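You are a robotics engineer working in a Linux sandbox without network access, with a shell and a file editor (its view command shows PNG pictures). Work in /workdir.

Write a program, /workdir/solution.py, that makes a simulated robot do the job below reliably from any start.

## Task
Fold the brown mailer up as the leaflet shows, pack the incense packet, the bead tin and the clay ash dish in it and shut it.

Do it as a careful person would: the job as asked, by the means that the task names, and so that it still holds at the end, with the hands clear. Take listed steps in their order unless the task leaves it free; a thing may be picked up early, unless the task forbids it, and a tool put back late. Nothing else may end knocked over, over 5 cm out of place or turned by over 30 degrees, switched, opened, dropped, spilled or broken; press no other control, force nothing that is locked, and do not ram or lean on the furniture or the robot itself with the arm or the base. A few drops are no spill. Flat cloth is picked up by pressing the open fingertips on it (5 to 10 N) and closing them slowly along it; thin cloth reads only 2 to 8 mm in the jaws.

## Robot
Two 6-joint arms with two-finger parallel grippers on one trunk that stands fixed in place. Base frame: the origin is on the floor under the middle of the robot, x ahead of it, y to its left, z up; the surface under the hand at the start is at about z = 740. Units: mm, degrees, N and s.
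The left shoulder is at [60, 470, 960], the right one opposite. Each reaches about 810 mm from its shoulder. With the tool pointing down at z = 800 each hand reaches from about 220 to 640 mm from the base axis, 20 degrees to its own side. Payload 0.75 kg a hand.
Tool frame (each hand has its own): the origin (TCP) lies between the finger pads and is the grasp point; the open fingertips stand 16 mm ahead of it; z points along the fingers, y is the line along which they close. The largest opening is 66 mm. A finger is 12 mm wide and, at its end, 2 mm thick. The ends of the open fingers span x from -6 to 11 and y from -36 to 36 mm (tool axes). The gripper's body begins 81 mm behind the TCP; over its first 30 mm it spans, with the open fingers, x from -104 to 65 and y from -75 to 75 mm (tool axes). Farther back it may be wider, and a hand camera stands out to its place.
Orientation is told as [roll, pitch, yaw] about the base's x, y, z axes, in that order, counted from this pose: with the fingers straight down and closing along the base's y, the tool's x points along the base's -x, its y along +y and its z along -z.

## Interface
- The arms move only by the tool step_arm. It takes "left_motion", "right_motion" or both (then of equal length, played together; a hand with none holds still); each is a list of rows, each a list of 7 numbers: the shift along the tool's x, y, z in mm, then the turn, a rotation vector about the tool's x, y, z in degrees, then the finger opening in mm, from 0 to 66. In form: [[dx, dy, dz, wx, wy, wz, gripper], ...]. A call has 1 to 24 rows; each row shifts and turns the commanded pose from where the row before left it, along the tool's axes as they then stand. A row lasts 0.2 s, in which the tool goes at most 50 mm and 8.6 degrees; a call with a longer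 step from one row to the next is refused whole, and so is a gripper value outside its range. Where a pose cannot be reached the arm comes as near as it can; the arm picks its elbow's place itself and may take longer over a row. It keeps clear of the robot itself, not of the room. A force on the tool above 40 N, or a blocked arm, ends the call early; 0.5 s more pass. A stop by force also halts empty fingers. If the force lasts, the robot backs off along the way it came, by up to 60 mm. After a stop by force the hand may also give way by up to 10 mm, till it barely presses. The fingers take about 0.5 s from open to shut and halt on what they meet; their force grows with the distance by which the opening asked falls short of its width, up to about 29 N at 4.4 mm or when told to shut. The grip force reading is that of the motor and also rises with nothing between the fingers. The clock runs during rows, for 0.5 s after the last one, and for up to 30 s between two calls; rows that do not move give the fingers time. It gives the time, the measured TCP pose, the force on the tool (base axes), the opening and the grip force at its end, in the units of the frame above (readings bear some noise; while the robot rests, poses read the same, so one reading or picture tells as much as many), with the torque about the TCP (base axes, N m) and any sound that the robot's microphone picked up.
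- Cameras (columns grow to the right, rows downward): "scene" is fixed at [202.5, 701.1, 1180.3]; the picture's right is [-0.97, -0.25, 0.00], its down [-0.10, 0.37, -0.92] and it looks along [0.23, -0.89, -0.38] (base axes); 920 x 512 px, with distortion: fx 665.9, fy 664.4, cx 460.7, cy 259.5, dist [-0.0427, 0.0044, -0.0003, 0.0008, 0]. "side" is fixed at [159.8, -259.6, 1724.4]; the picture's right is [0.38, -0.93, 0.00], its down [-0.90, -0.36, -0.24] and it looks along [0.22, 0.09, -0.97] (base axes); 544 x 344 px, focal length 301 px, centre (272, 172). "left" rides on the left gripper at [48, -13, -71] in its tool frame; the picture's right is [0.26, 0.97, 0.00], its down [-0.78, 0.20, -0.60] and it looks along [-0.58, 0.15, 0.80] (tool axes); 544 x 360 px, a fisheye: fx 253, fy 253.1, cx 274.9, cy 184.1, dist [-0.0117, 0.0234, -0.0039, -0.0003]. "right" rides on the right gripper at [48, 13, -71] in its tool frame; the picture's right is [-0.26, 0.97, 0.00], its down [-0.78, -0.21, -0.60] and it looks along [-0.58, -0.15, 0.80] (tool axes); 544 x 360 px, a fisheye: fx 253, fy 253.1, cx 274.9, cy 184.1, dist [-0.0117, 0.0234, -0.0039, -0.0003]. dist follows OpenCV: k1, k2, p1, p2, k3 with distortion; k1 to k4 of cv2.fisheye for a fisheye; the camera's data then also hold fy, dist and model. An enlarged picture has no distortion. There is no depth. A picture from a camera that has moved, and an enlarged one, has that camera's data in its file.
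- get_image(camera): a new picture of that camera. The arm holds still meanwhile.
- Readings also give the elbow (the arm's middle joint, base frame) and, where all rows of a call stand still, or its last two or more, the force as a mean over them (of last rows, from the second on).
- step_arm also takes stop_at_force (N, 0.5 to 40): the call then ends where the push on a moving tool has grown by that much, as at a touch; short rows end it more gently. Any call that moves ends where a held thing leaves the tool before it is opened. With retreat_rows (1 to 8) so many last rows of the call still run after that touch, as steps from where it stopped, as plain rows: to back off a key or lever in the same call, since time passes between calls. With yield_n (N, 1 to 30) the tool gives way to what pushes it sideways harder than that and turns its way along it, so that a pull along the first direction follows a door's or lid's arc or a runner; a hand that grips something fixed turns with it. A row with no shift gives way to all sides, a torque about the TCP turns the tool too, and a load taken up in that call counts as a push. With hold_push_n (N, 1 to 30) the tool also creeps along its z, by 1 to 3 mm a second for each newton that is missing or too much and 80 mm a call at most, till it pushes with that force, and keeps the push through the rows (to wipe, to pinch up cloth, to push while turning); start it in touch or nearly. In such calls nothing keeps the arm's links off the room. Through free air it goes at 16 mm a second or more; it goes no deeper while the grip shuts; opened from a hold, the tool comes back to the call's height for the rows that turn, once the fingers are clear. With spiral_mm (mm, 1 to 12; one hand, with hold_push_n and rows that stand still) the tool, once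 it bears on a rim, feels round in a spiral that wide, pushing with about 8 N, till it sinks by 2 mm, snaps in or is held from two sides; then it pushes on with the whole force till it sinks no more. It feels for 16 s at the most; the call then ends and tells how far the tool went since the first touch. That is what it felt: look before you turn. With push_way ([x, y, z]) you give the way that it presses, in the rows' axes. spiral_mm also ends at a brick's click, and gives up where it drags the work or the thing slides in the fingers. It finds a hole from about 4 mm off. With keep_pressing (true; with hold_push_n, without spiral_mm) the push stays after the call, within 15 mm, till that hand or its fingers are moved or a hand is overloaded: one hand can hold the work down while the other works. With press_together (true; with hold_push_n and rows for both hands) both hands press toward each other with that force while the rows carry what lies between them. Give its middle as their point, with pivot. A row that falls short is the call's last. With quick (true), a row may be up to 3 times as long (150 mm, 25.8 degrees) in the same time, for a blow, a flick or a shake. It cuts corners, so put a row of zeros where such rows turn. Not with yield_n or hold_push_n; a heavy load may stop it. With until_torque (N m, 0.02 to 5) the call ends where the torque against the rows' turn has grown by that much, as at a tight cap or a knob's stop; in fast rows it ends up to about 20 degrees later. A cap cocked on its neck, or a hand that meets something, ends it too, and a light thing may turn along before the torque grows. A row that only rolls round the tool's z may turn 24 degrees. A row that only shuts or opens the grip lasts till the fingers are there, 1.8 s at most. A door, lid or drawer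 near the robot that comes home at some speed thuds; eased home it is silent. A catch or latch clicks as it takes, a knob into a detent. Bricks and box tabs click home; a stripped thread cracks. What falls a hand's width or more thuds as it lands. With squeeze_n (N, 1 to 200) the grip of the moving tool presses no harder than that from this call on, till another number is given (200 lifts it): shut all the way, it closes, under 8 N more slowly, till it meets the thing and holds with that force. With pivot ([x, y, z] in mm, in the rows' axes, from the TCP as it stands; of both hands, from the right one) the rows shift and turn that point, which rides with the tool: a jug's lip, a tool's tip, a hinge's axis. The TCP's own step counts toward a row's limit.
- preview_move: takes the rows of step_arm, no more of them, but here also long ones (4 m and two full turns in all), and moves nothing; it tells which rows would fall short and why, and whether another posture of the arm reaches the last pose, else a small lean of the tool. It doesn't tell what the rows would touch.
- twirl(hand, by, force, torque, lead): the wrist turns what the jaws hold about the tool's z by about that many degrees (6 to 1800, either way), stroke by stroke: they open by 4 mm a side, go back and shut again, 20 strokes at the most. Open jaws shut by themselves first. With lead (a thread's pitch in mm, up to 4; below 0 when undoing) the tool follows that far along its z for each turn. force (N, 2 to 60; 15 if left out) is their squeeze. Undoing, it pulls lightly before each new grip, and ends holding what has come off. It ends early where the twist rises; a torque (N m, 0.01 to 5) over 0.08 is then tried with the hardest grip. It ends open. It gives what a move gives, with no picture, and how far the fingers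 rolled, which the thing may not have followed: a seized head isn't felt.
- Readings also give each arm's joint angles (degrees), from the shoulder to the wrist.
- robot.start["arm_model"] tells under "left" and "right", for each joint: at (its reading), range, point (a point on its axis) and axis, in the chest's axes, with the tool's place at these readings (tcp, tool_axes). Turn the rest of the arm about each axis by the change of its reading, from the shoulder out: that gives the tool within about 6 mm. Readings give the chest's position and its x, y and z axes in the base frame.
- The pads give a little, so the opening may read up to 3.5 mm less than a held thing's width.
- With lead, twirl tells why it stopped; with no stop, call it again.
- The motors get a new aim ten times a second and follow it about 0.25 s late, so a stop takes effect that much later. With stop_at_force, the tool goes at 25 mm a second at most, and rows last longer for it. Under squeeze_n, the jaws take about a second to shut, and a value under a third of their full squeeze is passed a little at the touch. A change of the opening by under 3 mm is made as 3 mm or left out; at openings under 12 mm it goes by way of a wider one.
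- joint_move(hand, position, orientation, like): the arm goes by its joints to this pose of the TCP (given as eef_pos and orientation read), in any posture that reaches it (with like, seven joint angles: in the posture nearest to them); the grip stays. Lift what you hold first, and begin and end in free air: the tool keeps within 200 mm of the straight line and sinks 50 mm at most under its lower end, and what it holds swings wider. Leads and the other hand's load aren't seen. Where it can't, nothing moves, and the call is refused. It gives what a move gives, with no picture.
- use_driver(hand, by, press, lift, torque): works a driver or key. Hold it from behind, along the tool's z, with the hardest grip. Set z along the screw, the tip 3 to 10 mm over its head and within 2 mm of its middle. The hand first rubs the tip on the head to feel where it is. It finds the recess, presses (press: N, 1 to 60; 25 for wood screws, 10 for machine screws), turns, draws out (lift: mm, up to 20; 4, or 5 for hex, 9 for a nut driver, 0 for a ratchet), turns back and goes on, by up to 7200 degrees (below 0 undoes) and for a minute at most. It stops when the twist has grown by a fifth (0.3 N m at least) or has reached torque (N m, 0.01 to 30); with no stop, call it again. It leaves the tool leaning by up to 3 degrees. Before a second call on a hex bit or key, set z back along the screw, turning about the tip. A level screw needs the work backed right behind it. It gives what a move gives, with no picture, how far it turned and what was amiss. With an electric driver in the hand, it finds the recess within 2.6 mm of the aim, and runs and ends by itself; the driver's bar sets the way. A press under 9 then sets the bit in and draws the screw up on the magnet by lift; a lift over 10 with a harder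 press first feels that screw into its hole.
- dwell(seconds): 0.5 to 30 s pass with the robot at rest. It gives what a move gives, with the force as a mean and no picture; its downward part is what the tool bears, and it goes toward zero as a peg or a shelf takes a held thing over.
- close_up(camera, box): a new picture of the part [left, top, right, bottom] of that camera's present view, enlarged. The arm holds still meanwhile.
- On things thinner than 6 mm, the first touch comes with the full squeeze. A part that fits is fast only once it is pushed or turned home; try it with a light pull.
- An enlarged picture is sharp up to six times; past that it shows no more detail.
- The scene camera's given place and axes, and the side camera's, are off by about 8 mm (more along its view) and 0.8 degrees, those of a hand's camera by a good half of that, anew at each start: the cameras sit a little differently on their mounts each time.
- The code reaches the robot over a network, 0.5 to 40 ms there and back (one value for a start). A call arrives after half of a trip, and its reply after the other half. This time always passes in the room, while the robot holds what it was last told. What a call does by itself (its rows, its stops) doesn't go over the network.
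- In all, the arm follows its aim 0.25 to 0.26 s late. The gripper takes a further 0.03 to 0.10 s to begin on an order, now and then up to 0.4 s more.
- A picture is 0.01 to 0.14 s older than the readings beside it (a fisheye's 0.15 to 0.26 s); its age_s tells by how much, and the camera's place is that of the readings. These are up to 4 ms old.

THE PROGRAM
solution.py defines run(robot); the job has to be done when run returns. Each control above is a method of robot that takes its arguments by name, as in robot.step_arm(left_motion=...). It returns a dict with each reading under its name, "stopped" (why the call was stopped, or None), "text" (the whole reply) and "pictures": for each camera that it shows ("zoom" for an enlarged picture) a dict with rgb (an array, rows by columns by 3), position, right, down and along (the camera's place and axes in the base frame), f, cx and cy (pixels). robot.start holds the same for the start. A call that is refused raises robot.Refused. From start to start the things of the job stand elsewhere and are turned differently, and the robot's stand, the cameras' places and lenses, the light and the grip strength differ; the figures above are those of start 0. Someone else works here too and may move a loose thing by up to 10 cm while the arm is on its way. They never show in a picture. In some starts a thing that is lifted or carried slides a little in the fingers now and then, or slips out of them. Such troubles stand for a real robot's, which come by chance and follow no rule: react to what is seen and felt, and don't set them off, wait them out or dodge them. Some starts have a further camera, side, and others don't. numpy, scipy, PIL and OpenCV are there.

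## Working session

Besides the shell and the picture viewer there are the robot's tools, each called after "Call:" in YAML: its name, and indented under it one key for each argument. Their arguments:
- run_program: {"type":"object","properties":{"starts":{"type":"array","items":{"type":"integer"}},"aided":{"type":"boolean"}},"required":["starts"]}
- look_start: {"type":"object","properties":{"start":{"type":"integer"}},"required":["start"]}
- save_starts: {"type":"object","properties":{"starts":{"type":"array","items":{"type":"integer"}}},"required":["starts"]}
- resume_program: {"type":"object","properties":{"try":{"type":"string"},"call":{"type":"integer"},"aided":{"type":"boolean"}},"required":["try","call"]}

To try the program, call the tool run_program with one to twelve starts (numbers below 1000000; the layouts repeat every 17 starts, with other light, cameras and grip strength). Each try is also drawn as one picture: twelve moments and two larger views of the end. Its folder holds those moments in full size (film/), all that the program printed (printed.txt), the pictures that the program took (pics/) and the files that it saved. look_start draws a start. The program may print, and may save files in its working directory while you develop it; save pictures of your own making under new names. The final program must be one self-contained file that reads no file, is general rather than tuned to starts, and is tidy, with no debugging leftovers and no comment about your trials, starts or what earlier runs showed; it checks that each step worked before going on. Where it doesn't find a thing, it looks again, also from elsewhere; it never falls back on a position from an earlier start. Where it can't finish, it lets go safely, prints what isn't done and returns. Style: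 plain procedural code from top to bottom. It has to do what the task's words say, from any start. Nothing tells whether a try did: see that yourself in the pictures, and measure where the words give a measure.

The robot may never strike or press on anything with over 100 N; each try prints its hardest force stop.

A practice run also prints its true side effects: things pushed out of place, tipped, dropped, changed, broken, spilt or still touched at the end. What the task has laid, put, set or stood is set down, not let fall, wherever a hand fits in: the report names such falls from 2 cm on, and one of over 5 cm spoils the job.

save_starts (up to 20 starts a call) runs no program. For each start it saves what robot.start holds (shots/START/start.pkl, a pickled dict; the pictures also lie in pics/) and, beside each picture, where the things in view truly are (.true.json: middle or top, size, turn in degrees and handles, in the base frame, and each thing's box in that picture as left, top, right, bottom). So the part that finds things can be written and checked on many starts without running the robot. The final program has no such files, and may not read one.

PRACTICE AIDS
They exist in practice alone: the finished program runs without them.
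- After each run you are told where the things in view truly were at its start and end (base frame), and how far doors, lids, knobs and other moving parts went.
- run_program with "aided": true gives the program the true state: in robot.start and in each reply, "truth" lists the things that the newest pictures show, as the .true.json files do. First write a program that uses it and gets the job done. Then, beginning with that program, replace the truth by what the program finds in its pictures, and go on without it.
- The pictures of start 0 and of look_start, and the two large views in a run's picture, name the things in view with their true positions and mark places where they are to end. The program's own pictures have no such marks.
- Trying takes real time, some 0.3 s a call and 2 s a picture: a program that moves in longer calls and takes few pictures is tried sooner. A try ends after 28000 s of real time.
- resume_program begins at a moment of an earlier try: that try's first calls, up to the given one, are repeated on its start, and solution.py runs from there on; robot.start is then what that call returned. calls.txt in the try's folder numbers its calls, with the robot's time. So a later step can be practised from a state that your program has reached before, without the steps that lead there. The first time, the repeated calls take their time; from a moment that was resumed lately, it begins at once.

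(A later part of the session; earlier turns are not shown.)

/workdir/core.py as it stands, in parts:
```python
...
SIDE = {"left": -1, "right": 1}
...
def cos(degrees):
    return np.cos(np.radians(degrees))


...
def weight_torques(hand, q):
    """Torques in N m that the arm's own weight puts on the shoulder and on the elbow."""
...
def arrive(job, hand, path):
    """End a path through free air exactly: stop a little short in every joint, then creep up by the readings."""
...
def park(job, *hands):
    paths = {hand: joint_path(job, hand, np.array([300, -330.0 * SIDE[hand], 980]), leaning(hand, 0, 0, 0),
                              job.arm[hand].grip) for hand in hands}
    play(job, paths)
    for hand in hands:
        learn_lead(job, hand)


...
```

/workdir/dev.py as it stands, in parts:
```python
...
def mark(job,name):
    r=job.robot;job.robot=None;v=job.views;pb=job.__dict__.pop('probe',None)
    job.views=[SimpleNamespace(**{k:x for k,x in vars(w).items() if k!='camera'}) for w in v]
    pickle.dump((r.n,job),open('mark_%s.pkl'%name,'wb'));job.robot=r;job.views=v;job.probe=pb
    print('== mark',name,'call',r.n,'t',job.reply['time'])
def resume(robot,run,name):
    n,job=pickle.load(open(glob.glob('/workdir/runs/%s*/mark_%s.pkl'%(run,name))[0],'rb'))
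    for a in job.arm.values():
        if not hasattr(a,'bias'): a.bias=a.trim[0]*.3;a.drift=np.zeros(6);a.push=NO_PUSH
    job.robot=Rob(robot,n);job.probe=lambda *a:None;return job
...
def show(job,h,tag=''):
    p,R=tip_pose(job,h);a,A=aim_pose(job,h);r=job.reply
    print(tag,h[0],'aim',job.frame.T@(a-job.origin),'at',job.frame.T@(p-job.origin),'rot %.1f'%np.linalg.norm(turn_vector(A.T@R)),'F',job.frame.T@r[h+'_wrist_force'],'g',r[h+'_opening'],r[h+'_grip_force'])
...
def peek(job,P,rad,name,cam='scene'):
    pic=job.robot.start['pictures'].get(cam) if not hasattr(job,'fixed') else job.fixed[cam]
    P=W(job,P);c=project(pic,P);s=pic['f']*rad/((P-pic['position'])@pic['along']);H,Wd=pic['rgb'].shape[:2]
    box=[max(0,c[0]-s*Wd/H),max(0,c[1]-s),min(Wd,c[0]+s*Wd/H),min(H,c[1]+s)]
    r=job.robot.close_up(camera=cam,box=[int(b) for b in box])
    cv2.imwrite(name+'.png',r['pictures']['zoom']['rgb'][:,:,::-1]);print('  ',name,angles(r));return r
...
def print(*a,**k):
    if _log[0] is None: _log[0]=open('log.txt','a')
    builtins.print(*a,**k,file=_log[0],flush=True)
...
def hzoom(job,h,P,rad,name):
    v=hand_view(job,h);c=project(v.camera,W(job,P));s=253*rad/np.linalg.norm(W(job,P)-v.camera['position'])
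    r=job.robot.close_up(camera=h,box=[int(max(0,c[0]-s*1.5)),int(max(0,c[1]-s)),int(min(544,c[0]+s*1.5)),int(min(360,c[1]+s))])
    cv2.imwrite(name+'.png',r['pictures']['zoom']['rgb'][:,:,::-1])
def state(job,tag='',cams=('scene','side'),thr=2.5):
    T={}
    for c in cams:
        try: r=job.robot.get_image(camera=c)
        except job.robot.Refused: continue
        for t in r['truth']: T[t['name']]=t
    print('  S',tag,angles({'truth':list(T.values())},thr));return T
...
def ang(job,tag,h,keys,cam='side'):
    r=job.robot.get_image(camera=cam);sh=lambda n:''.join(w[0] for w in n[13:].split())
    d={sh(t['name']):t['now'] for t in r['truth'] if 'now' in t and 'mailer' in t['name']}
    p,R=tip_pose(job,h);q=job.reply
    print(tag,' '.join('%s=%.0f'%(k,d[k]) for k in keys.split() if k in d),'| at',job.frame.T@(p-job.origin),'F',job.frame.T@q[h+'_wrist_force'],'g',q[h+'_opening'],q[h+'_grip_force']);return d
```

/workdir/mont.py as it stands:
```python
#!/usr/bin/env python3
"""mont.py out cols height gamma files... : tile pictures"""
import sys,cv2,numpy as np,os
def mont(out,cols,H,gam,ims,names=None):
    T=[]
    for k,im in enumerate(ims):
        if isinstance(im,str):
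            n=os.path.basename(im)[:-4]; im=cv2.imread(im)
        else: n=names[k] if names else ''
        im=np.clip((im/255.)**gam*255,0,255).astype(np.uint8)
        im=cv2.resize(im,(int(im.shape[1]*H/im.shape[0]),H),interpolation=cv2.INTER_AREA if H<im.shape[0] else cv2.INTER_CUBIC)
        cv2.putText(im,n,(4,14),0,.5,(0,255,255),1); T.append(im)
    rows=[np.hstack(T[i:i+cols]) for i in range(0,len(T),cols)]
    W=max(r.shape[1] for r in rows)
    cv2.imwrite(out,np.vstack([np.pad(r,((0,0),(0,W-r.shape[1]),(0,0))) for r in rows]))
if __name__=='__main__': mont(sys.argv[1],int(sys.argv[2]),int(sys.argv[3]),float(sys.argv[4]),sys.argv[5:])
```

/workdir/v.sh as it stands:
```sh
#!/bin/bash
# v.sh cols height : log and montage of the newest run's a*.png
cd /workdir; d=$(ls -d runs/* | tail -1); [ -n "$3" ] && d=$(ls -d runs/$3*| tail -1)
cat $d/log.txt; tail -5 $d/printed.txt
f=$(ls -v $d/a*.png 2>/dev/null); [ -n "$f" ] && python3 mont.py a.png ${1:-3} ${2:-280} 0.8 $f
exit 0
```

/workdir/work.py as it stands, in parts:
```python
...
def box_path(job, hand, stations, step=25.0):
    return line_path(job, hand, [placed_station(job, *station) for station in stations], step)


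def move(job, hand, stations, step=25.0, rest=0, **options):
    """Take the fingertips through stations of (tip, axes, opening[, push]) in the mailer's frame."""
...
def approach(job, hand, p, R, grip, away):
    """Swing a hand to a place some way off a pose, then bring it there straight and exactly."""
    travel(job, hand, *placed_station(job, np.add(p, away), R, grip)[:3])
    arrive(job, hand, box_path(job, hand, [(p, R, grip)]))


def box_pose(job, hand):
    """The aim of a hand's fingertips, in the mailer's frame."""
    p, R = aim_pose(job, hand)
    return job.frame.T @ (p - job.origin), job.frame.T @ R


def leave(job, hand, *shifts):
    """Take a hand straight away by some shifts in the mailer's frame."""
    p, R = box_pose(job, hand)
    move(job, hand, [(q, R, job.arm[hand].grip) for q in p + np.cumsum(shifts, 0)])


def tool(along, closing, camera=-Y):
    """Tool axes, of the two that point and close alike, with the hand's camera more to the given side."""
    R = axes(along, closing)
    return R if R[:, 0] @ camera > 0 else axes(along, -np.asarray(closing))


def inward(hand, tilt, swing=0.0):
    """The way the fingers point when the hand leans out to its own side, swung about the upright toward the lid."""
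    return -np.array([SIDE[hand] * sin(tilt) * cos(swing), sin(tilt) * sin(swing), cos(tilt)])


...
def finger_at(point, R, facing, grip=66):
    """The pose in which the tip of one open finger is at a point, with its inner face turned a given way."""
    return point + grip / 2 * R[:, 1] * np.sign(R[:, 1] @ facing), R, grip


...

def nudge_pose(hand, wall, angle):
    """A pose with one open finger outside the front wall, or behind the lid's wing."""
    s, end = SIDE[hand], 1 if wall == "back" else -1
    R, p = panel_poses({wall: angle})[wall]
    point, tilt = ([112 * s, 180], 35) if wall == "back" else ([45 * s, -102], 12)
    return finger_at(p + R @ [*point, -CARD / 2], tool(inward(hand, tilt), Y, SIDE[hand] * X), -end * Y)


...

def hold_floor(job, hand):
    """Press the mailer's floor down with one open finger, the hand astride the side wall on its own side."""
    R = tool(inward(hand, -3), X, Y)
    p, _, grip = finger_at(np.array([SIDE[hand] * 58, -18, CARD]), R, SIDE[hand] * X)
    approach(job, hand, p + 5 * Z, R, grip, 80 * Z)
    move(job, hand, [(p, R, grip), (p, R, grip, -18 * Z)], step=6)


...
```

View /workdir/a.png

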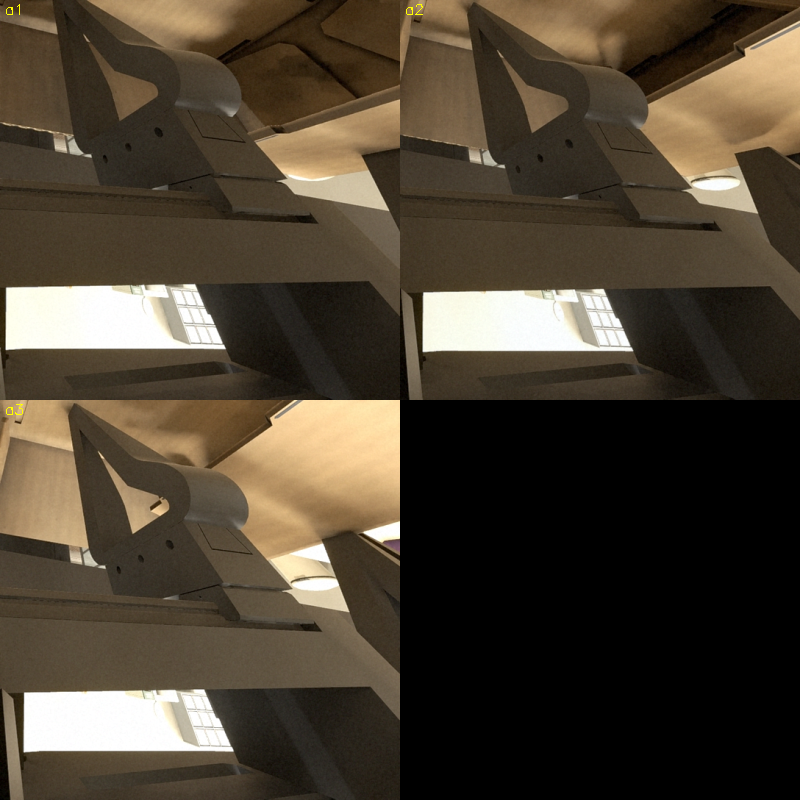

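```bash
cd /workdir && cat > solution.py <<'E'
import sys; sys.path.insert(0,'/workdir')
from dev import *
def run(robot):
    job=resume(robot,'045_start4','raised');k=[0];hand='right';s=1
    job.fixed=pickle.load(open('/workdir/shots/4/start.pkl','rb'))['pictures']
    pr=lambda t:ang(job,t,hand,'row rwt riw rfe rbe fw bw')
    def pose(x,z,out,tilt,push=0):
        return (*finger_at(np.array([s*x,-14,z]), tool(inward(hand, tilt), X, Y), s * X, (out-x)/cos(tilt)),-push*Z)
    approach(job, hand, *pose(195,92,245,12)[:3], 40 * Z)
    move(job,hand,[pose(100,96,150,12),pose(78,91,128,12)],step=14);pr('over')
    for st in ((66,80,112,12),(61,68,104,12),(60,59,96,12,1),(59,50,94,10,2),(60,39,93.5,8,3),(64,28,93.5,5,3),(72,19,93.5,2,3),(79,14,94,0,3)):
        move(job,hand,[pose(*st)],step=6);pr(st)
    mark(job,'near')
    R=tool(-Z,X,Y);p=np.array([89.,-14,13])
    for g in (11,8,0):
        move(job,hand,[(p,R,g)],rest=3);pr('g%d'%g)
    move(job, hand, [(p, R, 30), (p, R, 30)]);pr('open');move(job,hand,[(p + 80 * Z, R, 30)]);park(job,'right');pr('end')
    peek(job,[100,0,50],110,'a4','side');state(job)
E
```

```text
(no output)
```

Call:
resume_program:
  try: "045_start4"
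  call: 252
  aided: true

```text
start 4: the program ran to its end; ended at 484 s after 38 calls; force stops 0; side effects: none; picture: runs/047_start4/film.png
truly, at the start (base frame, mm): brown mailer middle [373.0, -67.0, 741.0], turned -77.0 degrees; incense packet middle [321.0, -357.0, 749.0], turned 145.0 degrees; brown mailer inside top [377.0, -66.0, 743.0], turned -77.0 degrees; bead tin middle [567.0, 291.0, 749.0], turned 32.0 degrees; clay ash dish middle [567.0, -237.0, 748.0], turned -143.0 degrees; brown mailer left outer wall middle [345.0, 55.0, 741.0], turned to -0.0 degrees (shut 90.0, open 0.0); brown mailer left wall top middle [337.0, 89.0, 741.0], turned to 0.0 degrees (shut 90.0, open 0.0); brown mailer left inner wall middle [329.0, 122.0, 741.0], turned to 0.0 degrees (shut 90.0, open 0.0); brown mailer left back ear middle [429.0, 63.0, 741.0], turned to 0.0 degrees (shut 90.0, open 0.0); brown mailer left front ear middle [265.0, 25.0, 741.0], turned to -0.0 degrees (shut 90.0, open 0.0); brown mailer right front ear middle [317.0, -197.0, 741.0], turned to -0.0 degrees (shut 90.0, open 0.0); brown mailer right wall top middle [410.0, -222.0, 741.0], turned to 0.0 degrees (shut 90.0, open 0.0); brown mailer right outer wall middle [402.0, -188.0, 741.0], turned to -0.0 degrees (shut 90.0, open 0.0); brown mailer right inner wall middle [418.0, -256.0, 741.0], turned to 0.0 degrees (shut 90.0, open 0.0); brown mailer back wall middle [457.0, -47.0, 741.0], turned to -0.0 degrees (shut 90.0, open 0.0); brown mailer front wall middle [290.0, -86.0, 741.0], turned to 0.0 degrees (shut 90.0, open 0.0)
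truly, at the end (base frame, mm): brown mailer middle [369.0, 21.0, 741.0], turned -88.0 degrees; incense packet middle [321.0, -357.0, 749.0], turned 145.0 degrees; brown mailer inside top [373.0, 21.0, 743.0], turned -88.0 degrees; bead tin middle [567.0, 291.0, 749.0], turned 32.0 degrees; clay ash dish middle [567.0, -237.0, 748.0], turned -143.0 degrees; brown mailer left front ear middle [331.0, 113.0, 775.0], turned to 82.9 degrees (shut 90.0, open 0.0); brown mailer left outer wall middle [365.0, 146.0, 742.0], turned to 0.8 degrees (shut 90.0, open 0.0); brown mailer left back ear middle [402.0, 113.0, 775.0], turned to 87.5 degrees (shut 90.0, open 0.0); brown mailer left wall top middle [364.0, 181.0, 742.0], turned to 0.9 degrees (shut 90.0, open 0.0); brown mailer front wall middle [310.0, 19.0, 772.0], turned to 81.3 degrees (shut 90.0, open 0.0); brown mailer left inner wall middle [363.0, 214.0, 751.0], turned to 13.9 degrees (shut 90.0, open 0.0); brown mailer back wall middle [428.0, 23.0, 773.0], turned to 80.0 degrees (shut 90.0, open 0.0); brown mailer left lid wing middle [439.0, 128.0, 855.0], turned to -0.1 degrees (shut 90.0, open 0.0); brown mailer lid middle [442.0, 23.0, 855.0], turned to 0.6 degrees (shut 90.0, open 0.0); brown mailer right front ear middle [337.0, -73.0, 775.0], turned to 83.9 degrees (shut 90.0, open 0.0); brown mailer right back ear middle [408.0, -71.0, 775.0], turned to 81.5 degrees (shut 90.0, open 0.0)
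truly, parts that move: brown mailer left outer wall turns from 90 (shut) to 0 (open) degrees: -0 at the start, -0 to 0.8 on the way, 0.8 at the end; brown mailer left wall top turns from 90 (shut) to 0 (open) degrees: 0 at the start, 0 to 1.1 on the way, 0.9 at the end; brown mailer left inner wall turns from 90 (shut) to 0 (open) degrees: 0 at the start, 0 to 13.9 on the way, 13.9 at the end; brown mailer left back ear turns from 90 (shut) to 0 (open) degrees: 0 at the start, 0 to 87.7 on the way, 87.5 at the end; brown mailer left front ear turns from 90 (shut) to 0 (open) degrees: -0 at the start, -0 to 83.1 on the way, 82.9 at the end; brown mailer right front ear turns from 90 (shut) to 0 (open) degrees: -0 at the start, -0 to 94.9 on the way, 83.9 at the end; brown mailer right wall top turns from 90 (shut) to 0 (open) degrees: 0 at the start, 0 to 64.6 on the way, 33.7 at the end; brown mailer right outer wall turns from 90 (shut) to 0 (open) degrees: -0 at the start, -0 to 91.1 on the way, 51.6 at the end
```

```bash
cd /workdir && ./v.sh 2 400 | head -30
```

```text
over row=88 rwt=21 riw=25 rfe=89 rbe=89 fw=81 | at [104.6 -13.3  85.6] F [ 2.2 -1.8  1.5] g 51.1 0.0
(66, 80, 112, 12) row=91 rwt=34 riw=36 rfe=94 rbe=93 fw=81 | at [ 90.9 -13.2  75.1] F [ 5.2 -4.   2.7] g 46.8 0.1
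(61, 68, 104, 12) row=91 rwt=51 riw=39 rfe=95 rbe=94 fw=81 | at [ 84.  -12.4  65.3] F [ 5.2 -2.3  3.8] g 43.4 0.1
(60, 59, 96, 12, 1) row=90 rwt=62 riw=44 rfe=90 rbe=94 fw=81 | at [ 78.8 -12.2  57.3] F [ 3.3 -2.7  3.5] g 36.6 0.1
(59, 50, 94, 10, 2) row=90 rwt=65 riw=57 rfe=90 rbe=94 fw=81 | at [ 77.9 -11.8  48.4] F [ 4.4 -2.   5.6] g 36.9 0.9
(60, 39, 93.5, 8, 3) row=90 rwt=65 riw=77 rfe=90 rbe=94 fw=81 | at [ 80.5 -11.4  36.8] F [ 5.2 -1.9  4.2] g 32.5 1.7
(64, 28, 93.5, 5, 3) row=90 rwt=63 riw=91 rfe=90 rbe=93 fw=81 | at [ 82.3 -11.3  26.5] F [ 3.7 -1.7  4.3] g 28.8 1.2
(72, 19, 93.5, 2, 3) row=90 rwt=61 riw=106 rfe=90 rbe=92 fw=81 | at [ 86.2 -10.3  20.6] F [ 5.9 -3.   5. ] g 20.1 4.3
   [274] STOP stopped in row 1 (right hand): the held thing left the tool; the commanded pose is now the measured one
(79, 14, 94, 0, 3) row=90 rwt=55 riw=118 rfe=90 rbe=90 fw=81 | at [ 88.7 -12.   14.7] F [ 0.5 -0.7  1.1] g 15.5 1.9
== mark near call 275 t 464.3
   [276] STOP stopped in row 4 (right hand): the held thing left the tool; the commanded pose is now the measured one
g11 row=90 rwt=56 riw=121 rfe=90 rbe=90 fw=81 | at [ 90.2 -12.5  14.3] F [ 0.5 -0.6  0.2] g 11.2 4.3
g8 row=90 rwt=59 riw=121 rfe=90 rbe=90 fw=81 | at [ 88.6 -14.5  14.3] F [ 4.3 -2.9  2.3] g 8.4 13.0
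g0 row=90 rwt=60 riw=120 rfe=90 rbe=90 fw=81 | at [ 88.2 -14.4  14.2] F [ 4.2 -2.3  1.7] g 8.4 13.4
open row=90 rwt=53 riw=115 rfe=90 rbe=90 fw=81 | at [ 87.8 -14.7  14.1] F [-0.1 -0.4  0. ] g 30.7 0.2
end rfe=84 rbe=82 fw=81 bw=80 | at [346.8 -79.8 239. ] F [-1.2  1.3  0.6] g 30.7 0.1
   a4 lfe=82.9 low=0.8 lbe=87.5 lwt=0.9 fw=81.3 liw=13.9 bw=80.0 l=0.6 rfe=83.9 rbe=81.5 [([369.0, 21.0, 741.0], -88.0, 0)]
  S  lfe=82.9 lbe=87.5 fw=81.3 liw=13.9 bw=80.0 rfe=83.9 rbe=81.5 [([369.0, 21.0, 741.0], -88.0, 0)]
```

```bash
cd /workdir && python3 - <<'E'
s=open('work.py').read()
a=s.index('def nudge_pose');b=s.index('def hold_floor')
open('old/nudge.py','w').write(s[a:b])
s=s[:a]+'''def hold_ears(job, hand):
    """Press on the top edges of a pair of ears and draw them together, which sets both walls upright."""
    R, s = tool(inward(hand, 50), Y, -Z), SIDE[hand]
    approach(job, hand, np.array([82 * s, 0, 72]), R, 66, 50 * s * X + 30 * Z)
    move(job, hand, [([82 * s, 0, 63], R, 66, -3 * Z)] + [([82 * s, 0, 52 + grip / 6], R, grip, -5 * Z)
                                                          for grip in (60, 54, 48, 42, 36)]
         + [([82 * s, 0, 57], R, 36, -10 * Z)], step=6)


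'''+s[b:]
open('work.py','w').write(s)
E
cat > solution.py <<'E'
import sys; sys.path.insert(0,'/workdir')
from dev import *
def run(robot):
    job=resume(robot,'045_start4','raised');k=[0];hand='right';s=1
    job.fixed=pickle.load(open('/workdir/shots/4/start.pkl','rb'))['pictures']
    pr=lambda t:ang(job,t,hand,'row rwt riw rfe rbe fw bw')
    p,R=box_pose(job,'left');move(job,'left',[(p,R,66),(p+8*Z,R,66)],step=6);leave(job,'left',80*Z)
    hold_ears(job,'left');show(job,'left');peek(job,[-90,0,50],80,'a1');state(job);mark(job,'kheld')
    def pose(x,z,out,tilt,push=0):
        return (*finger_at(np.array([s*x,-14,z]), tool(inward(hand, tilt), X, Y), s * X, (out-x)/cos(tilt)),-push*Z)
    approach(job, hand, *pose(195,92,245,12)[:3], 40 * Z)
    move(job,hand,[pose(100,96,150,12),pose(78,91,128,12)],step=14);pr('over')
    for st in ((66,80,112,12),(61,68,104,12),(60,59,96,12,1),(59,50,94,10,2),(60,39,93.5,8,3),(64,28,93.5,5,3),(72,19,93.5,2,3),(79,14,94,0,3)):
        move(job,hand,[pose(*st)],step=6);pr(st)
    mark(job,'near')
    R=tool(-Z,X,Y);p=np.array([89.,-14,13])
    for g in (11,8):
        move(job,hand,[(p,R,g)],rest=3);pr('g%d'%g)
    move(job, hand, [(p, R, 30), (p, R, 30)]);pr('open');move(job,hand,[(p + 80 * Z, R, 30)]);park(job,'right');pr('end')
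    peek(job,[100,0,50],110,'a4','side');state(job);mark(job,'rside')
E
```

```text
(no output)
```

Call:
resume_program:
  try: "045_start4"
  call: 252
  aided: true

```text
start 4: the program ran to its end; ended at 492 s after 48 calls; force stops 0; side effects: none; picture: runs/048_start4/film.png
truly, at the start (base frame, mm): brown mailer middle [373.0, -67.0, 741.0], turned -77.0 degrees; incense packet middle [321.0, -357.0, 749.0], turned 145.0 degrees; brown mailer inside top [377.0, -66.0, 743.0], turned -77.0 degrees; bead tin middle [567.0, 291.0, 749.0], turned 32.0 degrees; clay ash dish middle [567.0, -237.0, 748.0], turned -143.0 degrees; brown mailer left outer wall middle [345.0, 55.0, 741.0], turned to -0.0 degrees (shut 90.0, open 0.0); brown mailer left wall top middle [337.0, 89.0, 741.0], turned to 0.0 degrees (shut 90.0, open 0.0); brown mailer left inner wall middle [329.0, 122.0, 741.0], turned to 0.0 degrees (shut 90.0, open 0.0); brown mailer left back ear middle [429.0, 63.0, 741.0], turned to 0.0 degrees (shut 90.0, open 0.0); brown mailer left front ear middle [265.0, 25.0, 741.0], turned to -0.0 degrees (shut 90.0, open 0.0); brown mailer right front ear middle [317.0, -197.0, 741.0], turned to -0.0 degrees (shut 90.0, open 0.0); brown mailer right wall top middle [410.0, -222.0, 741.0], turned to 0.0 degrees (shut 90.0, open 0.0); brown mailer right outer wall middle [402.0, -188.0, 741.0], turned to -0.0 degrees (shut 90.0, open 0.0); brown mailer right inner wall middle [418.0, -256.0, 741.0], turned to 0.0 degrees (shut 90.0, open 0.0); brown mailer back wall middle [457.0, -47.0, 741.0], turned to -0.0 degrees (shut 90.0, open 0.0); brown mailer front wall middle [290.0, -86.0, 741.0], turned to 0.0 degrees (shut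 90.0, open 0.0)
truly, at the end (base frame, mm): brown mailer middle [383.0, -39.0, 795.0], turned -125.0 degrees; incense packet middle [321.0, -357.0, 749.0], turned 145.0 degrees; bead tin middle [567.0, 291.0, 749.0], turned 32.0 degrees; clay ash dish middle [567.0, -237.0, 748.0], turned -143.0 degrees; brown mailer left outer wall middle [455.0, 63.0, 795.0], turned to 2.1 degrees (shut 90.0, open 0.0); brown mailer left wall top middle [476.0, 91.0, 795.0], turned to 0.9 degrees (shut 90.0, open 0.0); brown mailer left front ear middle [464.0, 37.0, 844.0], turned to 39.6 degrees (shut 90.0, open 0.0); brown mailer left inner wall middle [503.0, 112.0, 797.0], turned to 15.5 degrees (shut 90.0, open 0.0); brown mailer left back ear middle [472.0, 19.0, 764.0], turned to 70.7 degrees (shut 90.0, open 0.0); brown mailer front wall middle [399.0, -50.0, 859.0], turned to 80.1 degrees (shut 90.0, open 0.0); brown mailer back wall middle [417.0, -62.0, 742.0], turned to 79.7 degrees (shut 90.0, open 0.0); brown mailer left lid wing middle [546.0, -24.0, 742.0], turned to 1.1 degrees (shut 90.0, open 0.0); brown mailer right front ear middle [352.0, -130.0, 836.0], turned to 83.9 degrees (shut 90.0, open 0.0); brown mailer right wall top middle [351.0, -177.0, 804.0], turned to 30.9 degrees (shut 90.0, open 0.0); brown mailer right back ear middle [362.0, -138.0, 765.0], turned to 81.3 degrees (shut 90.0, open 0.0); brown mailer right outer wall middle [339.0, -145.0, 799.0], turned to 52.0 degrees (shut 90.0, open 0.0)
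truly, parts that move: brown mailer left outer wall turns from 90 (shut) to 0 (open) degrees: -0 at the start, -0 to 15.1 on the way, 2.1 at the end; brown mailer left wall top turns from 90 (shut) to 0 (open) degrees: 0 at the start, 0 to 1.1 on the way, 0.9 at the end; brown mailer left inner wall turns from 90 (shut) to 0 (open) degrees: 0 at the start, 0 to 15.5 on the way, 15.5 at the end; brown mailer left back ear turns from 90 (shut) to 0 (open) degrees: 0 at the start, 0 to 87.7 on the way, 70.7 at the end; brown mailer left front ear turns from 90 (shut) to 0 (open) degrees: -0 at the start, -0 to 85 on the way, 39.6 at the end; brown mailer right front ear turns from 90 (shut) to 0 (open) degrees: -0 at the start, -0 to 92.8 on the way, 83.9 at the end; brown mailer right wall top turns from 90 (shut) to 0 (open) degrees: 0 at the start, 0 to 58.8 on the way, 30.9 at the end; brown mailer right outer wall turns from 90 (shut) to 0 (open) degrees: -0 at the start, -0 to 90.5 on the way, 52 at the end
```

```bash
cd /workdir && ./v.sh 2 400 | head -30
```

```text
 l aim [-82.   0.  57.] at [-81.4   0.7  60.2] rot 0.6 F [-4.6 -2.3 16.4] g 36.3 1.2
   a1 lfe=81.5 lbe=87.3 riw=20.4 lwt=1.1 fw=92.6 bw=79.6 liw=13.9 rwt=15.6 l=1.2 [([372.0, 20.0, 741.0], -88.0, 0)]
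  S  lfe=81.6 lbe=87.3 riw=20.4 fw=92.6 bw=79.6 liw=13.9 rwt=15.6 [([372.0, 20.0, 741.0], -88.0, 0)]
== mark kheld call 263 t 456.9
over row=86 rwt=22 riw=27 rfe=89 rbe=88 | at [104.8 -13.5  87.3] F [ 2.1 -3.1  1.3] g 51.1 0.0
(66, 80, 112, 12) row=90 rwt=34 riw=37 rfe=90 rbe=90 | at [ 90.7 -13.4  76.3] F [ 4.9 -2.7  2.7] g 46.8 0.1
(61, 68, 104, 12) row=90 rwt=43 riw=47 rfe=90 rbe=90 | at [ 84.6 -12.8  66.3] F [ 4.  -2.1  3.7] g 43.4 0.0
(60, 59, 96, 12, 1) row=90 rwt=52 riw=48 rfe=91 rbe=92 fw=92 | at [ 79.  -11.9  60.9] F [ 6.2 -2.8  8.5] g 36.9 0.7
(59, 50, 94, 10, 2) row=90 rwt=56 riw=67 rfe=93 rbe=93 fw=92 | at [ 79.7 -11.6  49.5] F [ 6.2 -1.2  5.5] g 34.1 4.0
   [280] STOP stopped in row 2 (right hand): the held thing left the tool; the commanded pose is now the measured one
(60, 39, 93.5, 8, 3) row=90 rwt=58 riw=82 rfe=90 rbe=93 fw=91 | at [ 81.  -11.   38.1] F [-0.6 -1.   0.8] g 32.9 1.2
(64, 28, 93.5, 5, 3) row=89 rwt=59 riw=96 rfe=89 rbe=89 fw=84 | at [ 79.8 -13.8  27.4] F [ 3.5 -1.1  2.1] g 28.5 0.9
(72, 19, 93.5, 2, 3) row=90 rwt=56 riw=109 rfe=89 rbe=89 fw=84 | at [ 81.8 -15.1  19.7] F [ 2.9 -1.7  2.5] g 20.8 2.4
(79, 14, 94, 0, 3) row=90 rwt=52 riw=121 rfe=90 rbe=90 fw=84 | at [ 84.1 -15.5  16.1] F [ 2.4 -1.7  4.1] g 14.3 3.2
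== mark near call 287 t 479.6
   [288] STOP stopped in row 4 (right hand): the held thing left the tool; the commanded pose is now the measured one
g11 row=90 rwt=55 riw=122 rfe=90 rbe=90 fw=84 | at [ 86.3 -14.6  15.6] F [-1.3  1.3  0. ] g 11.2 6.7
g8 row=90 rwt=58 riw=121 rfe=90 rbe=90 fw=84 | at [ 87.9 -15.3  15.3] F [ 3.7 -2.3  2.8] g 9.3 7.6
open row=89 rwt=46 riw=112 rfe=89 rbe=89 fw=84 | at [ 87.6 -15.9  15.3] F [-0.8 -0.5  0. ] g 30.1 0.8
end rwt=31 rfe=84 rbe=81 fw=80 bw=80 | at [346.3 -80.7 240.4] F [-0.9  2.5  1.3] g 29.4 0.0
   a4 low=2.1 lwt=0.9 lfe=39.6 liw=15.5 lbe=70.7 fw=80.1 bw=79.7 llw=1.1 rfe=83.9 rwt=30.9 rbe=81.3 [([383.0, -39.0, 795.0], -125.0, 80)]
  S  lfe=39.6 liw=15.5 lbe=70.7 fw=80.1 bw=79.7 rfe=83.9 rwt=30.9 rbe=81.3 [([383.0, -39.0, 795.0], -125.0, 80)]
== mark rside call 300 t 491.8
```

View /workdir/a.png

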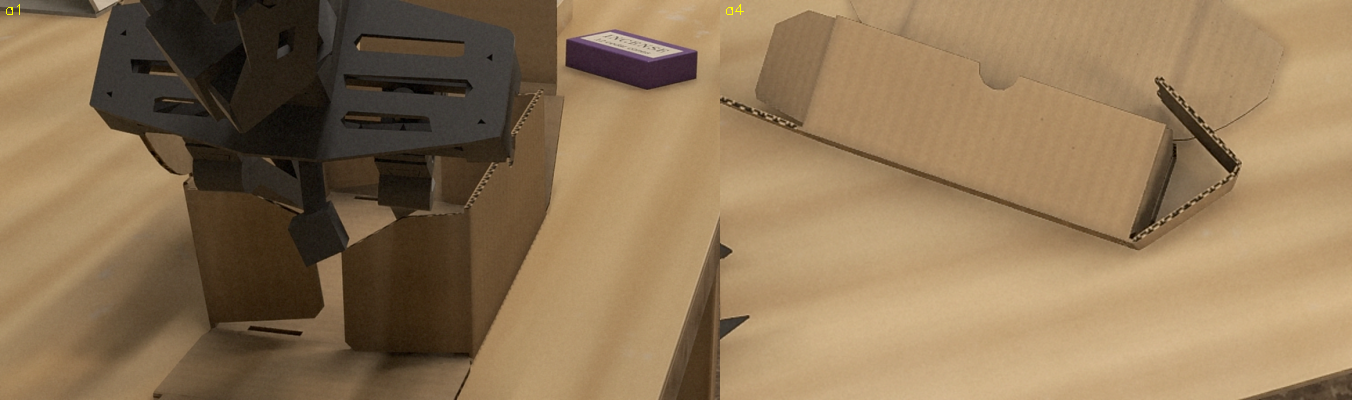

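```bash
cd /workdir && for r in 03{2,3,4,5,6,7,8,9}; do echo "== $r"; grep -E "(fw|bw)=1[2-9]|F \[" runs/${r}_start4/log.txt | cut -c1-210 | grep -B1 -E "(fw|bw)=1[2-9]" | head -24; done
```

```text
== 032
   a3 rwt=1.3 fw=129.0 bw=28.1 rbe=1.3 [([375.0, 24.0, 741.0], -90.0, 0)]
== 033
== 034
140 rwt=1.3 fw=132.2 bw=27.8 rbe=1.3 [([375.0, 24.0, 741.0], -90.0, 0)]
140 after 20 s rwt=1.3 rfe=-0.5 fw=134.6 bw=27.8 rbe=1.3 [([375.0, 24.0, 741.0], -90.0, 0)]
140 rwt=1.3 rfe=-0.5 fw=133.7 bw=27.8 rbe=1.3 [([375.0, 24.0, 742.0], -90.0, 0)]
 l aim [-40.   14.8  33.4] at [-36.5  11.3  36. ] rot 0.3 F [-3.8 -4.   3.1] g 66.0 0.1
140 rwt=1.3 rfe=-0.5 fw=133.8 bw=27.8 rbe=1.2 [([375.0, 24.0, 742.0], -90.0, 0)]
 l aim [-40.   14.8  33.4] at [-36.2  11.2  36. ] rot 0.4 F [-3.7 -3.7  2.6] g 66.0 0.0
160 rwt=1.2 rfe=-8.0 fw=141.6 bw=27.8 rbe=1.2 lfe=-7.2 [([375.0, 24.0, 741.0], -90.0, 0)]
 l aim [-40.   23.6  19.2] at [-35.4  16.5  31. ] rot 1.2 F [-9.5 -8.7 14.5] g 66.0 0.3
175 rwt=1.0 rfe=-13.4 fw=144.7 bw=27.8 rbe=1.2 lfe=-13.0 [([376.0, 24.0, 741.0], -90.0, 0)]
== 035
138 after 0.5 s fw=128.4 bw
138 after 2.0 s fw=129.1 bw
138 after 4.0 s fw=130.1 bw
138 after 8.0 s fw=131.6 bw
138 after 16.0 s fw=131.7 bw
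138 after 30.0 s fw=132.1 bw
== 036
== 037
== 038
== 039grep: runs/033_start4/log.txt: No such file or directory
```

```bash
cd /workdir && cat > solution.py <<'E'
import sys; sys.path.insert(0,'/workdir')
from dev import *
def run(robot):
    job=resume(robot,'045_start4','raised');k=[0];hand='right';s=1
    job.fixed=pickle.load(open('/workdir/shots/4/start.pkl','rb'))['pictures']
    pr=lambda t,h='left':ang(job,t,h,'lfe lbe fw bw','scene')
    p,R=box_pose(job,'left');move(job,'left',[(p,R,66),(p+8*Z,R,66)],step=6)
    R=tool(-Z,X,Y)
    arrive(job,'left',box_path(job,'left',[([-90,0,19],R,30)]));pr('astride');peek(job,[-90,0,40],60,'a1')
    move(job,'left',[([-90,0,19],R,0)],rest=6,squeeze_n=4);pr('shut');peek(job,[-90,0,40],60,'a2');hzoom(job,'left',[-90,0,20],40,'a3')
    for z,f in((14,2),(9,4),(4,6),(3,16)):
        move(job,'left',[([-90,0,z],R,0,-f*Z)],step=3);pr(z)
    peek(job,[-90,0,40],60,'a4');state(job)
    move(job,'left',[([-90,0,3],R,0,-16*Z)],rest=3,squeeze_n=200);pr('hard');state(job)
    mark(job,'kheld')
E
```

```text
(no output)
```

Call:
resume_program:
  try: "045_start4"
  call: 252
  aided: true

```text
start 4: the program ran to its end; ended at 457 s after 27 calls; force stops 0; side effects: mailer is still touched; mailer left front ear is still touched; picture: runs/049_start4/film.png
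truly, at the start (base frame, mm): brown mailer middle [373.0, -67.0, 741.0], turned -77.0 degrees; incense packet middle [321.0, -357.0, 749.0], turned 145.0 degrees; brown mailer inside top [377.0, -66.0, 743.0], turned -77.0 degrees; bead tin middle [567.0, 291.0, 749.0], turned 32.0 degrees; clay ash dish middle [567.0, -237.0, 748.0], turned -143.0 degrees; brown mailer left outer wall middle [345.0, 55.0, 741.0], turned to -0.0 degrees (shut 90.0, open 0.0); brown mailer left wall top middle [337.0, 89.0, 741.0], turned to 0.0 degrees (shut 90.0, open 0.0); brown mailer left inner wall middle [329.0, 122.0, 741.0], turned to 0.0 degrees (shut 90.0, open 0.0); brown mailer left back ear middle [429.0, 63.0, 741.0], turned to 0.0 degrees (shut 90.0, open 0.0); brown mailer left front ear middle [265.0, 25.0, 741.0], turned to -0.0 degrees (shut 90.0, open 0.0); brown mailer right front ear middle [317.0, -197.0, 741.0], turned to -0.0 degrees (shut 90.0, open 0.0); brown mailer right wall top middle [410.0, -222.0, 741.0], turned to 0.0 degrees (shut 90.0, open 0.0); brown mailer right outer wall middle [402.0, -188.0, 741.0], turned to -0.0 degrees (shut 90.0, open 0.0); brown mailer right inner wall middle [418.0, -256.0, 741.0], turned to 0.0 degrees (shut 90.0, open 0.0); brown mailer back wall middle [457.0, -47.0, 741.0], turned to -0.0 degrees (shut 90.0, open 0.0); brown mailer front wall middle [290.0, -86.0, 741.0], turned to 0.0 degrees (shut 90.0, open 0.0)
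truly, at the end (base frame, mm): brown mailer middle [369.0, 20.0, 741.0], turned -88.0 degrees; incense packet middle [321.0, -357.0, 749.0], turned 145.0 degrees; brown mailer inside top [373.0, 21.0, 743.0], turned -88.0 degrees; bead tin middle [567.0, 291.0, 749.0], turned 32.0 degrees; clay ash dish middle [567.0, -237.0, 748.0], turned -143.0 degrees; brown mailer left front ear middle [337.0, 109.0, 771.0], turned to 90.0 degrees (shut 90.0, open 0.0); brown mailer left outer wall middle [365.0, 145.0, 741.0], turned to 0.0 degrees (shut 90.0, open 0.0); brown mailer left back ear middle [402.0, 113.0, 775.0], turned to 87.6 degrees (shut 90.0, open 0.0); brown mailer left wall top middle [363.0, 180.0, 742.0], turned to 1.1 degrees (shut 90.0, open 0.0); brown mailer right inner wall middle [375.0, -122.0, 825.0], turned to 20.3 degrees (shut 90.0, open 0.0); brown mailer front wall middle [317.0, 18.0, 773.0], turned to 92.5 degrees (shut 90.0, open 0.0); brown mailer left inner wall middle [362.0, 213.0, 750.0], turned to 13.9 degrees (shut 90.0, open 0.0); brown mailer back wall middle [429.0, 23.0, 773.0], turned to 79.4 degrees (shut 90.0, open 0.0); brown mailer right wall top middle [375.0, -117.0, 791.0], turned to 15.6 degrees (shut 90.0, open 0.0); brown mailer left lid wing middle [440.0, 128.0, 855.0], turned to -0.1 degrees (shut 90.0, open 0.0); brown mailer right lid wing middle [447.0, -82.0, 855.0], turned to 1.4 degrees (shut 90.0, open 0.0)
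truly, parts that move: brown mailer left outer wall turns from 90 (shut) to 0 (open) degrees: -0 at the start, -0 to -0 on the way, 0 at the end; brown mailer left wall top turns from 90 (shut) to 0 (open) degrees: 0 at the start, 0 to 1.1 on the way, 1.1 at the end; brown mailer left inner wall turns from 90 (shut) to 0 (open) degrees: 0 at the start, 0 to 13.9 on the way, 13.9 at the end; brown mailer left back ear turns from 90 (shut) to 0 (open) degrees: 0 at the start, 0 to 87.7 on the way, 87.6 at the end; brown mailer left front ear turns from 90 (shut) to 0 (open) degrees: -0 at the start, -0 to 90 on the way, 90 at the end; brown mailer right front ear turns from 90 (shut) to 0 (open) degrees: -0 at the start, -0 to -0 on the way, -0 at the end; brown mailer right wall top turns from 90 (shut) to 0 (open) degrees: 0 at the start, 0 to 15.6 on the way, 15.6 at the end; brown mailer right outer wall turns from 90 (shut) to 0 (open) degrees: -0 at the start, -0 to -0 on the way, -0 at the end
```

```bash
cd /workdir && ./v.sh 2 400 | head -30
```

```text
astride lfe=83 lbe=88 fw=82 bw=80 | at [-88.8   2.7  21.1] F [ 1.1  1.3 -1.6] g 29.8 0.1
   a1 lfe=83.1 lbe=87.7 lwt=1.1 riw=20.4 fw=81.8 liw=13.9 bw=80.0 rwt=15.6 rlw=1.4 [([371.0, 20.0, 741.0], -88.0, 0)]
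shut lfe=88 lbe=88 fw=82 bw=80 | at [-91.   -5.   16.5] F [-0.2  0.4  2.2] g 2.2 18.4
   a2 lfe=88.3 lbe=87.7 lwt=1.1 riw=20.4 fw=81.8 liw=13.9 bw=79.9 rwt=15.6 rlw=1.4 [([371.0, 20.0, 741.0], -88.0, 0)]
14 lfe=89 lbe=88 fw=86 bw=80 | at [-91.2  -3.8  12.9] F [-1.   0.   2.8] g 2.8 4.7
9 lfe=90 lbe=88 fw=92 bw=80 | at [-90.6  -3.1   7.5] F [-1.4  0.8  6.4] g 2.8 4.2
4 lfe=90 lbe=88 fw=92 bw=79 | at [-90.4  -4.    3.4] F [-0.3  0.   9.7] g 2.8 5.0
3 lfe=90 lbe=88 fw=92 bw=79 | at [-90.5  -3.8   3.3] F [-0.2 -1.2 18.5] g 2.8 4.6
   a4 lfe=89.6 lbe=87.6 lwt=1.1 riw=20.3 fw=92.5 liw=13.9 bw=79.4 rwt=15.6 rlw=1.4 [([369.0, 20.0, 741.0], -88.0, 0)]
  S  lfe=89.6 lbe=87.6 riw=20.3 fw=92.5 liw=13.9 bw=79.4 rwt=15.6 [([369.0, 20.0, 741.0], -88.0, 0)]
hard lfe=90 lbe=88 fw=92 bw=79 | at [-90.1  -3.7   3.3] F [-1.7 -0.8 21.9] g 1.9 28.7
  S  lfe=90.0 lbe=87.6 riw=20.3 fw=92.5 liw=13.9 bw=79.4 rwt=15.6 [([369.0, 20.0, 741.0], -88.0, 0)]
== mark kheld call 279 t 457.3
```

View /workdir/a.png

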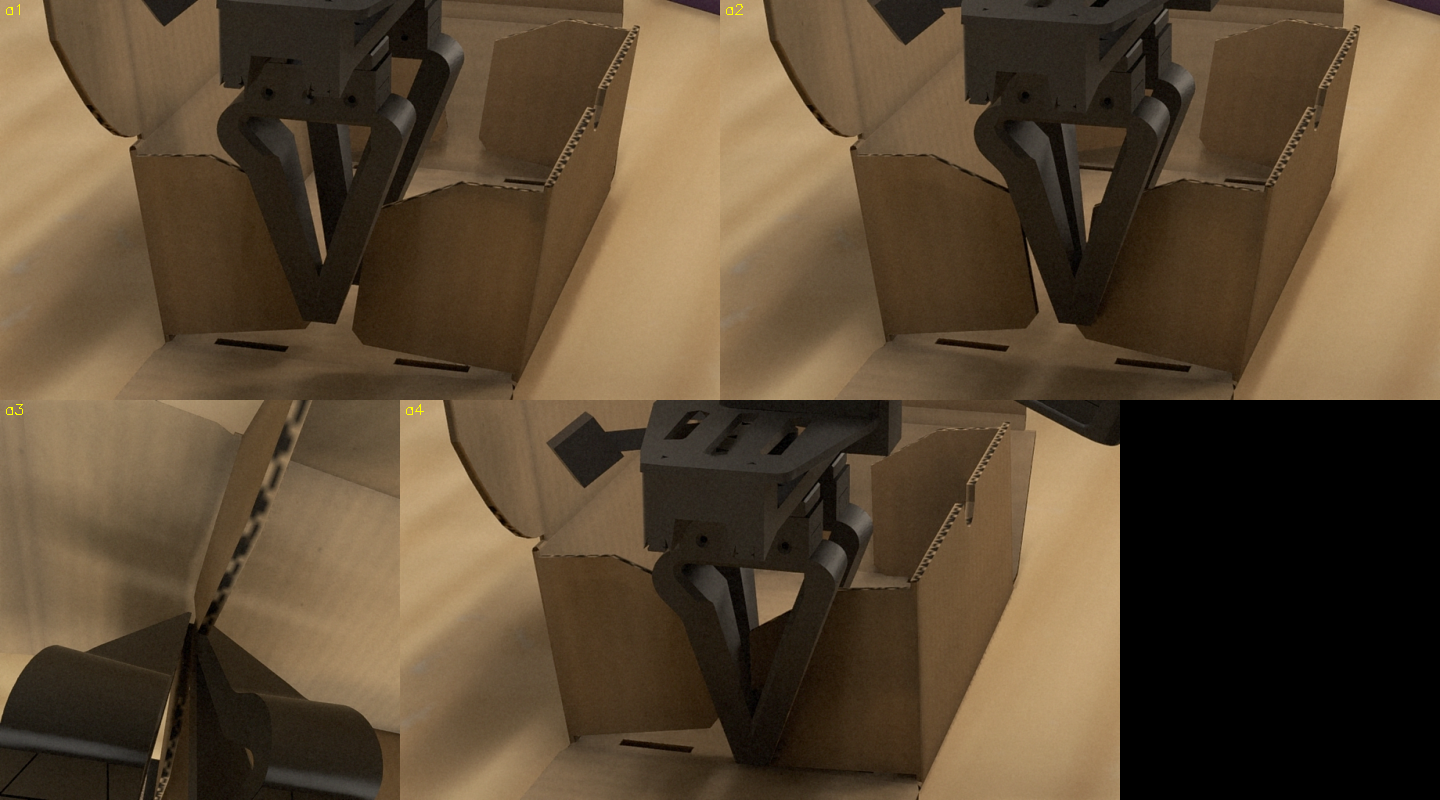

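```bash
cd /workdir && cat > t1.py <<'E'
from core import *
import pickle,glob
np.set_printoptions(precision=2,suppress=True,linewidth=200)
def load(f):
    out=[]
    with open(f,'rb') as h:
        while True:
            try: out.append(pickle.load(h))
            except EOFError: break
    return out
for st in ('4','8','13'):
  for h in SIDE:
    rows=[]
    for f in sorted(glob.glob('runs/0[2-4]*_start%s/trace.pkl'%st)):
        T=load(f);prev=None
        for t in T:
            if len(t[h])<5: continue
            c,q,F,M,way=t[h]
            if c is None: prev=None;continue
            if prev is not None and np.linalg.norm(F)<5.5 and np.abs(q-prev).max()>.3: rows.append((c-q,way,q-prev,weight_torques(h,q),q))
            prev=q
    if len(rows)<10: continue
    E,Wy,D,G,Q=[np.array(x) for x in zip(*rows)]
    print('start',st,h,len(E))
    for j in range(6):
        ok=(np.abs(D[:,j])>.25)&(np.sign(D[:,j])==Wy[:,j])
        A=np.c_[Wy[:,j],np.ones(len(E)),G[:,min(max(j-1,0),1)]-G[:,min(max(j-1,0),1)].mean()][ok];y=E[ok,j];w=np.ones(len(y))
        for _ in range(8):
            x=np.linalg.lstsq(A*w[:,None],y*w,rcond=None)[0];r=y-A@x;w=1/np.sqrt(1+(r/.15)**2)
        big=np.abs(D[ok,j])>3
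        print('  j',j+1,ok.sum(),'fric,bias,grav',x,'mad %.2f'%np.median(np.abs(r)),'big/small fric resid %.2f %.2f'%(np.median((r*A[:,0])[big]) if big.any() else 0,np.median((r*A[:,0])[~big]) if (~big).any() else 0))
E
python3 t1.py
```

```text
start 4 left 286
  j 1 192 fric,bias,grav [ 0.25 -0.03 -0.  ] mad 0.14 big/small fric resid 0.05 -0.05
  j 2 222 fric,bias,grav [ 0.71 -0.21 -0.18] mad 0.11 big/small fric resid 0.01 -0.03
  j 3 216 fric,bias,grav [ 0.45  0.16 -0.22] mad 0.17 big/small fric resid 0.02 -0.04
  j 4 179 fric,bias,grav [ 0.08 -0.18 -0.11] mad 0.29 big/small fric resid 0.11 -0.02
  j 5 235 fric,bias,grav [ 0.14 -0.15  0.27] mad 0.13 big/small fric resid -0.00 0.03
  j 6 196 fric,bias,grav [ 0.35 -0.03  0.29] mad 0.24 big/small fric resid 0.05 -0.11
start 4 right 170
  j 1 119 fric,bias,grav [ 0.27  0.14 -0.04] mad 0.11 big/small fric resid 0.03 -0.01
  j 2 145 fric,bias,grav [ 0.72 -0.18 -0.16] mad 0.12 big/small fric resid 0.02 -0.04
  j 3 140 fric,bias,grav [ 0.43  0.12 -0.21] mad 0.14 big/small fric resid 0.01 -0.03
  j 4 127 fric,bias,grav [ 0.13  0.38 -0.28] mad 0.28 big/small fric resid 0.14 -0.13
  j 5 138 fric,bias,grav [ 0.13 -0.14 -0.04] mad 0.15 big/small fric resid -0.01 0.03
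  j 6 129 fric,bias,grav [ 0.15 -0.2   0.65] mad 0.26 big/small fric resid 0.15 -0.17
start 8 left 18
  j 1 15 fric,bias,grav [0.23 0.04 0.07] mad 0.08 big/small fric resid -0.02 0.08
  j 2 17 fric,bias,grav [ 0.81 -0.08 -0.25] mad 0.08 big/small fric resid 0.04 -0.11
  j 3 15 fric,bias,grav [ 0.5  -0.14 -0.66] mad 0.33 big/small fric resid 0.02 -0.12
  j 4 16 fric,bias,grav [ 0.21 -0.25 -0.04] mad 0.08 big/small fric resid -0.02 0.00
  j 5 15 fric,bias,grav [0.25 0.03 0.36] mad 0.18 big/small fric resid 0.01 -0.04
  j 6 16 fric,bias,grav [ 0.43  0.09 -0.22] mad 0.08 big/small fric resid 0.02 -0.07
start 8 right 21
  j 1 17 fric,bias,grav [ 0.18  0.17 -0.05] mad 0.13 big/small fric resid 0.01 0.07
  j 2 17 fric,bias,grav [ 0.52 -0.39 -0.22] mad 0.09 big/small fric resid 0.05 -0.09
  j 3 17 fric,bias,grav [ 0.25  0.37 -0.04] mad 0.14 big/small fric resid 0.00 -0.07
  j 4 18 fric,bias,grav [ 0.21  0.26 -0.08] mad 0.20 big/small fric resid -0.05 0.09
  j 5 16 fric,bias,grav [ 0.05 -0.05 -0.71] mad 0.20 big/small fric resid 0.05 0.03
  j 6 18 fric,bias,grav [ 0.38 -0.2   0.16] mad 0.17 big/small fric resid -0.00 0.10
start 13 left 20
  j 1 12 fric,bias,grav [0.19 0.15 0.02] mad 0.06 big/small fric resid -0.02 -0.00
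  j 2 13 fric,bias,grav [ 0.65 -0.21 -0.15] mad 0.07 big/small fric resid 0.04 -0.06
  j 3 12 fric,bias,grav [ 1.33 -0.69  0.57] mad 0.45 big/small fric resid -0.01 0.02
  j 4 10 fric,bias,grav [0.37 0.37 2.39] mad 0.08 big/small fric resid -0.04 0.00
  j 5 16 fric,bias,grav [-1.33 -1.63 -0.31] mad 0.25 big/small fric resid 0.04 -0.02
  j 6 14 fric,bias,grav [-0.54 -1.58 -3.35] mad 1.64 big/small fric resid 0.12 -0.04
start 13 right 18
  j 1 12 fric,bias,grav [0.34 0.08 0.25] mad 0.14 big/small fric resid 0.08 -0.11
  j 2 10 fric,bias,grav [ 1.03 -0.82  0.38] mad 0.11 big/small fric resid -0.00 -0.00
  j 3 13 fric,bias,grav [0.43 0.46 0.44] mad 0.10 big/small fric resid 0.06 -0.10
  j 4 11 fric,bias,grav [-0.1   0.42  0.28] mad 0.11 big/small fric resid 0.21 -0.01
  j 5 14 fric,bias,grav [ 0.05 -0.35 -1.13] mad 0.09 big/small fric resid 0.05 -0.02
  j 6 12 fric,bias,grav [ 0.18 -0.48  1.07] mad 0.04 big/small fric resid 0.01 0.01
```

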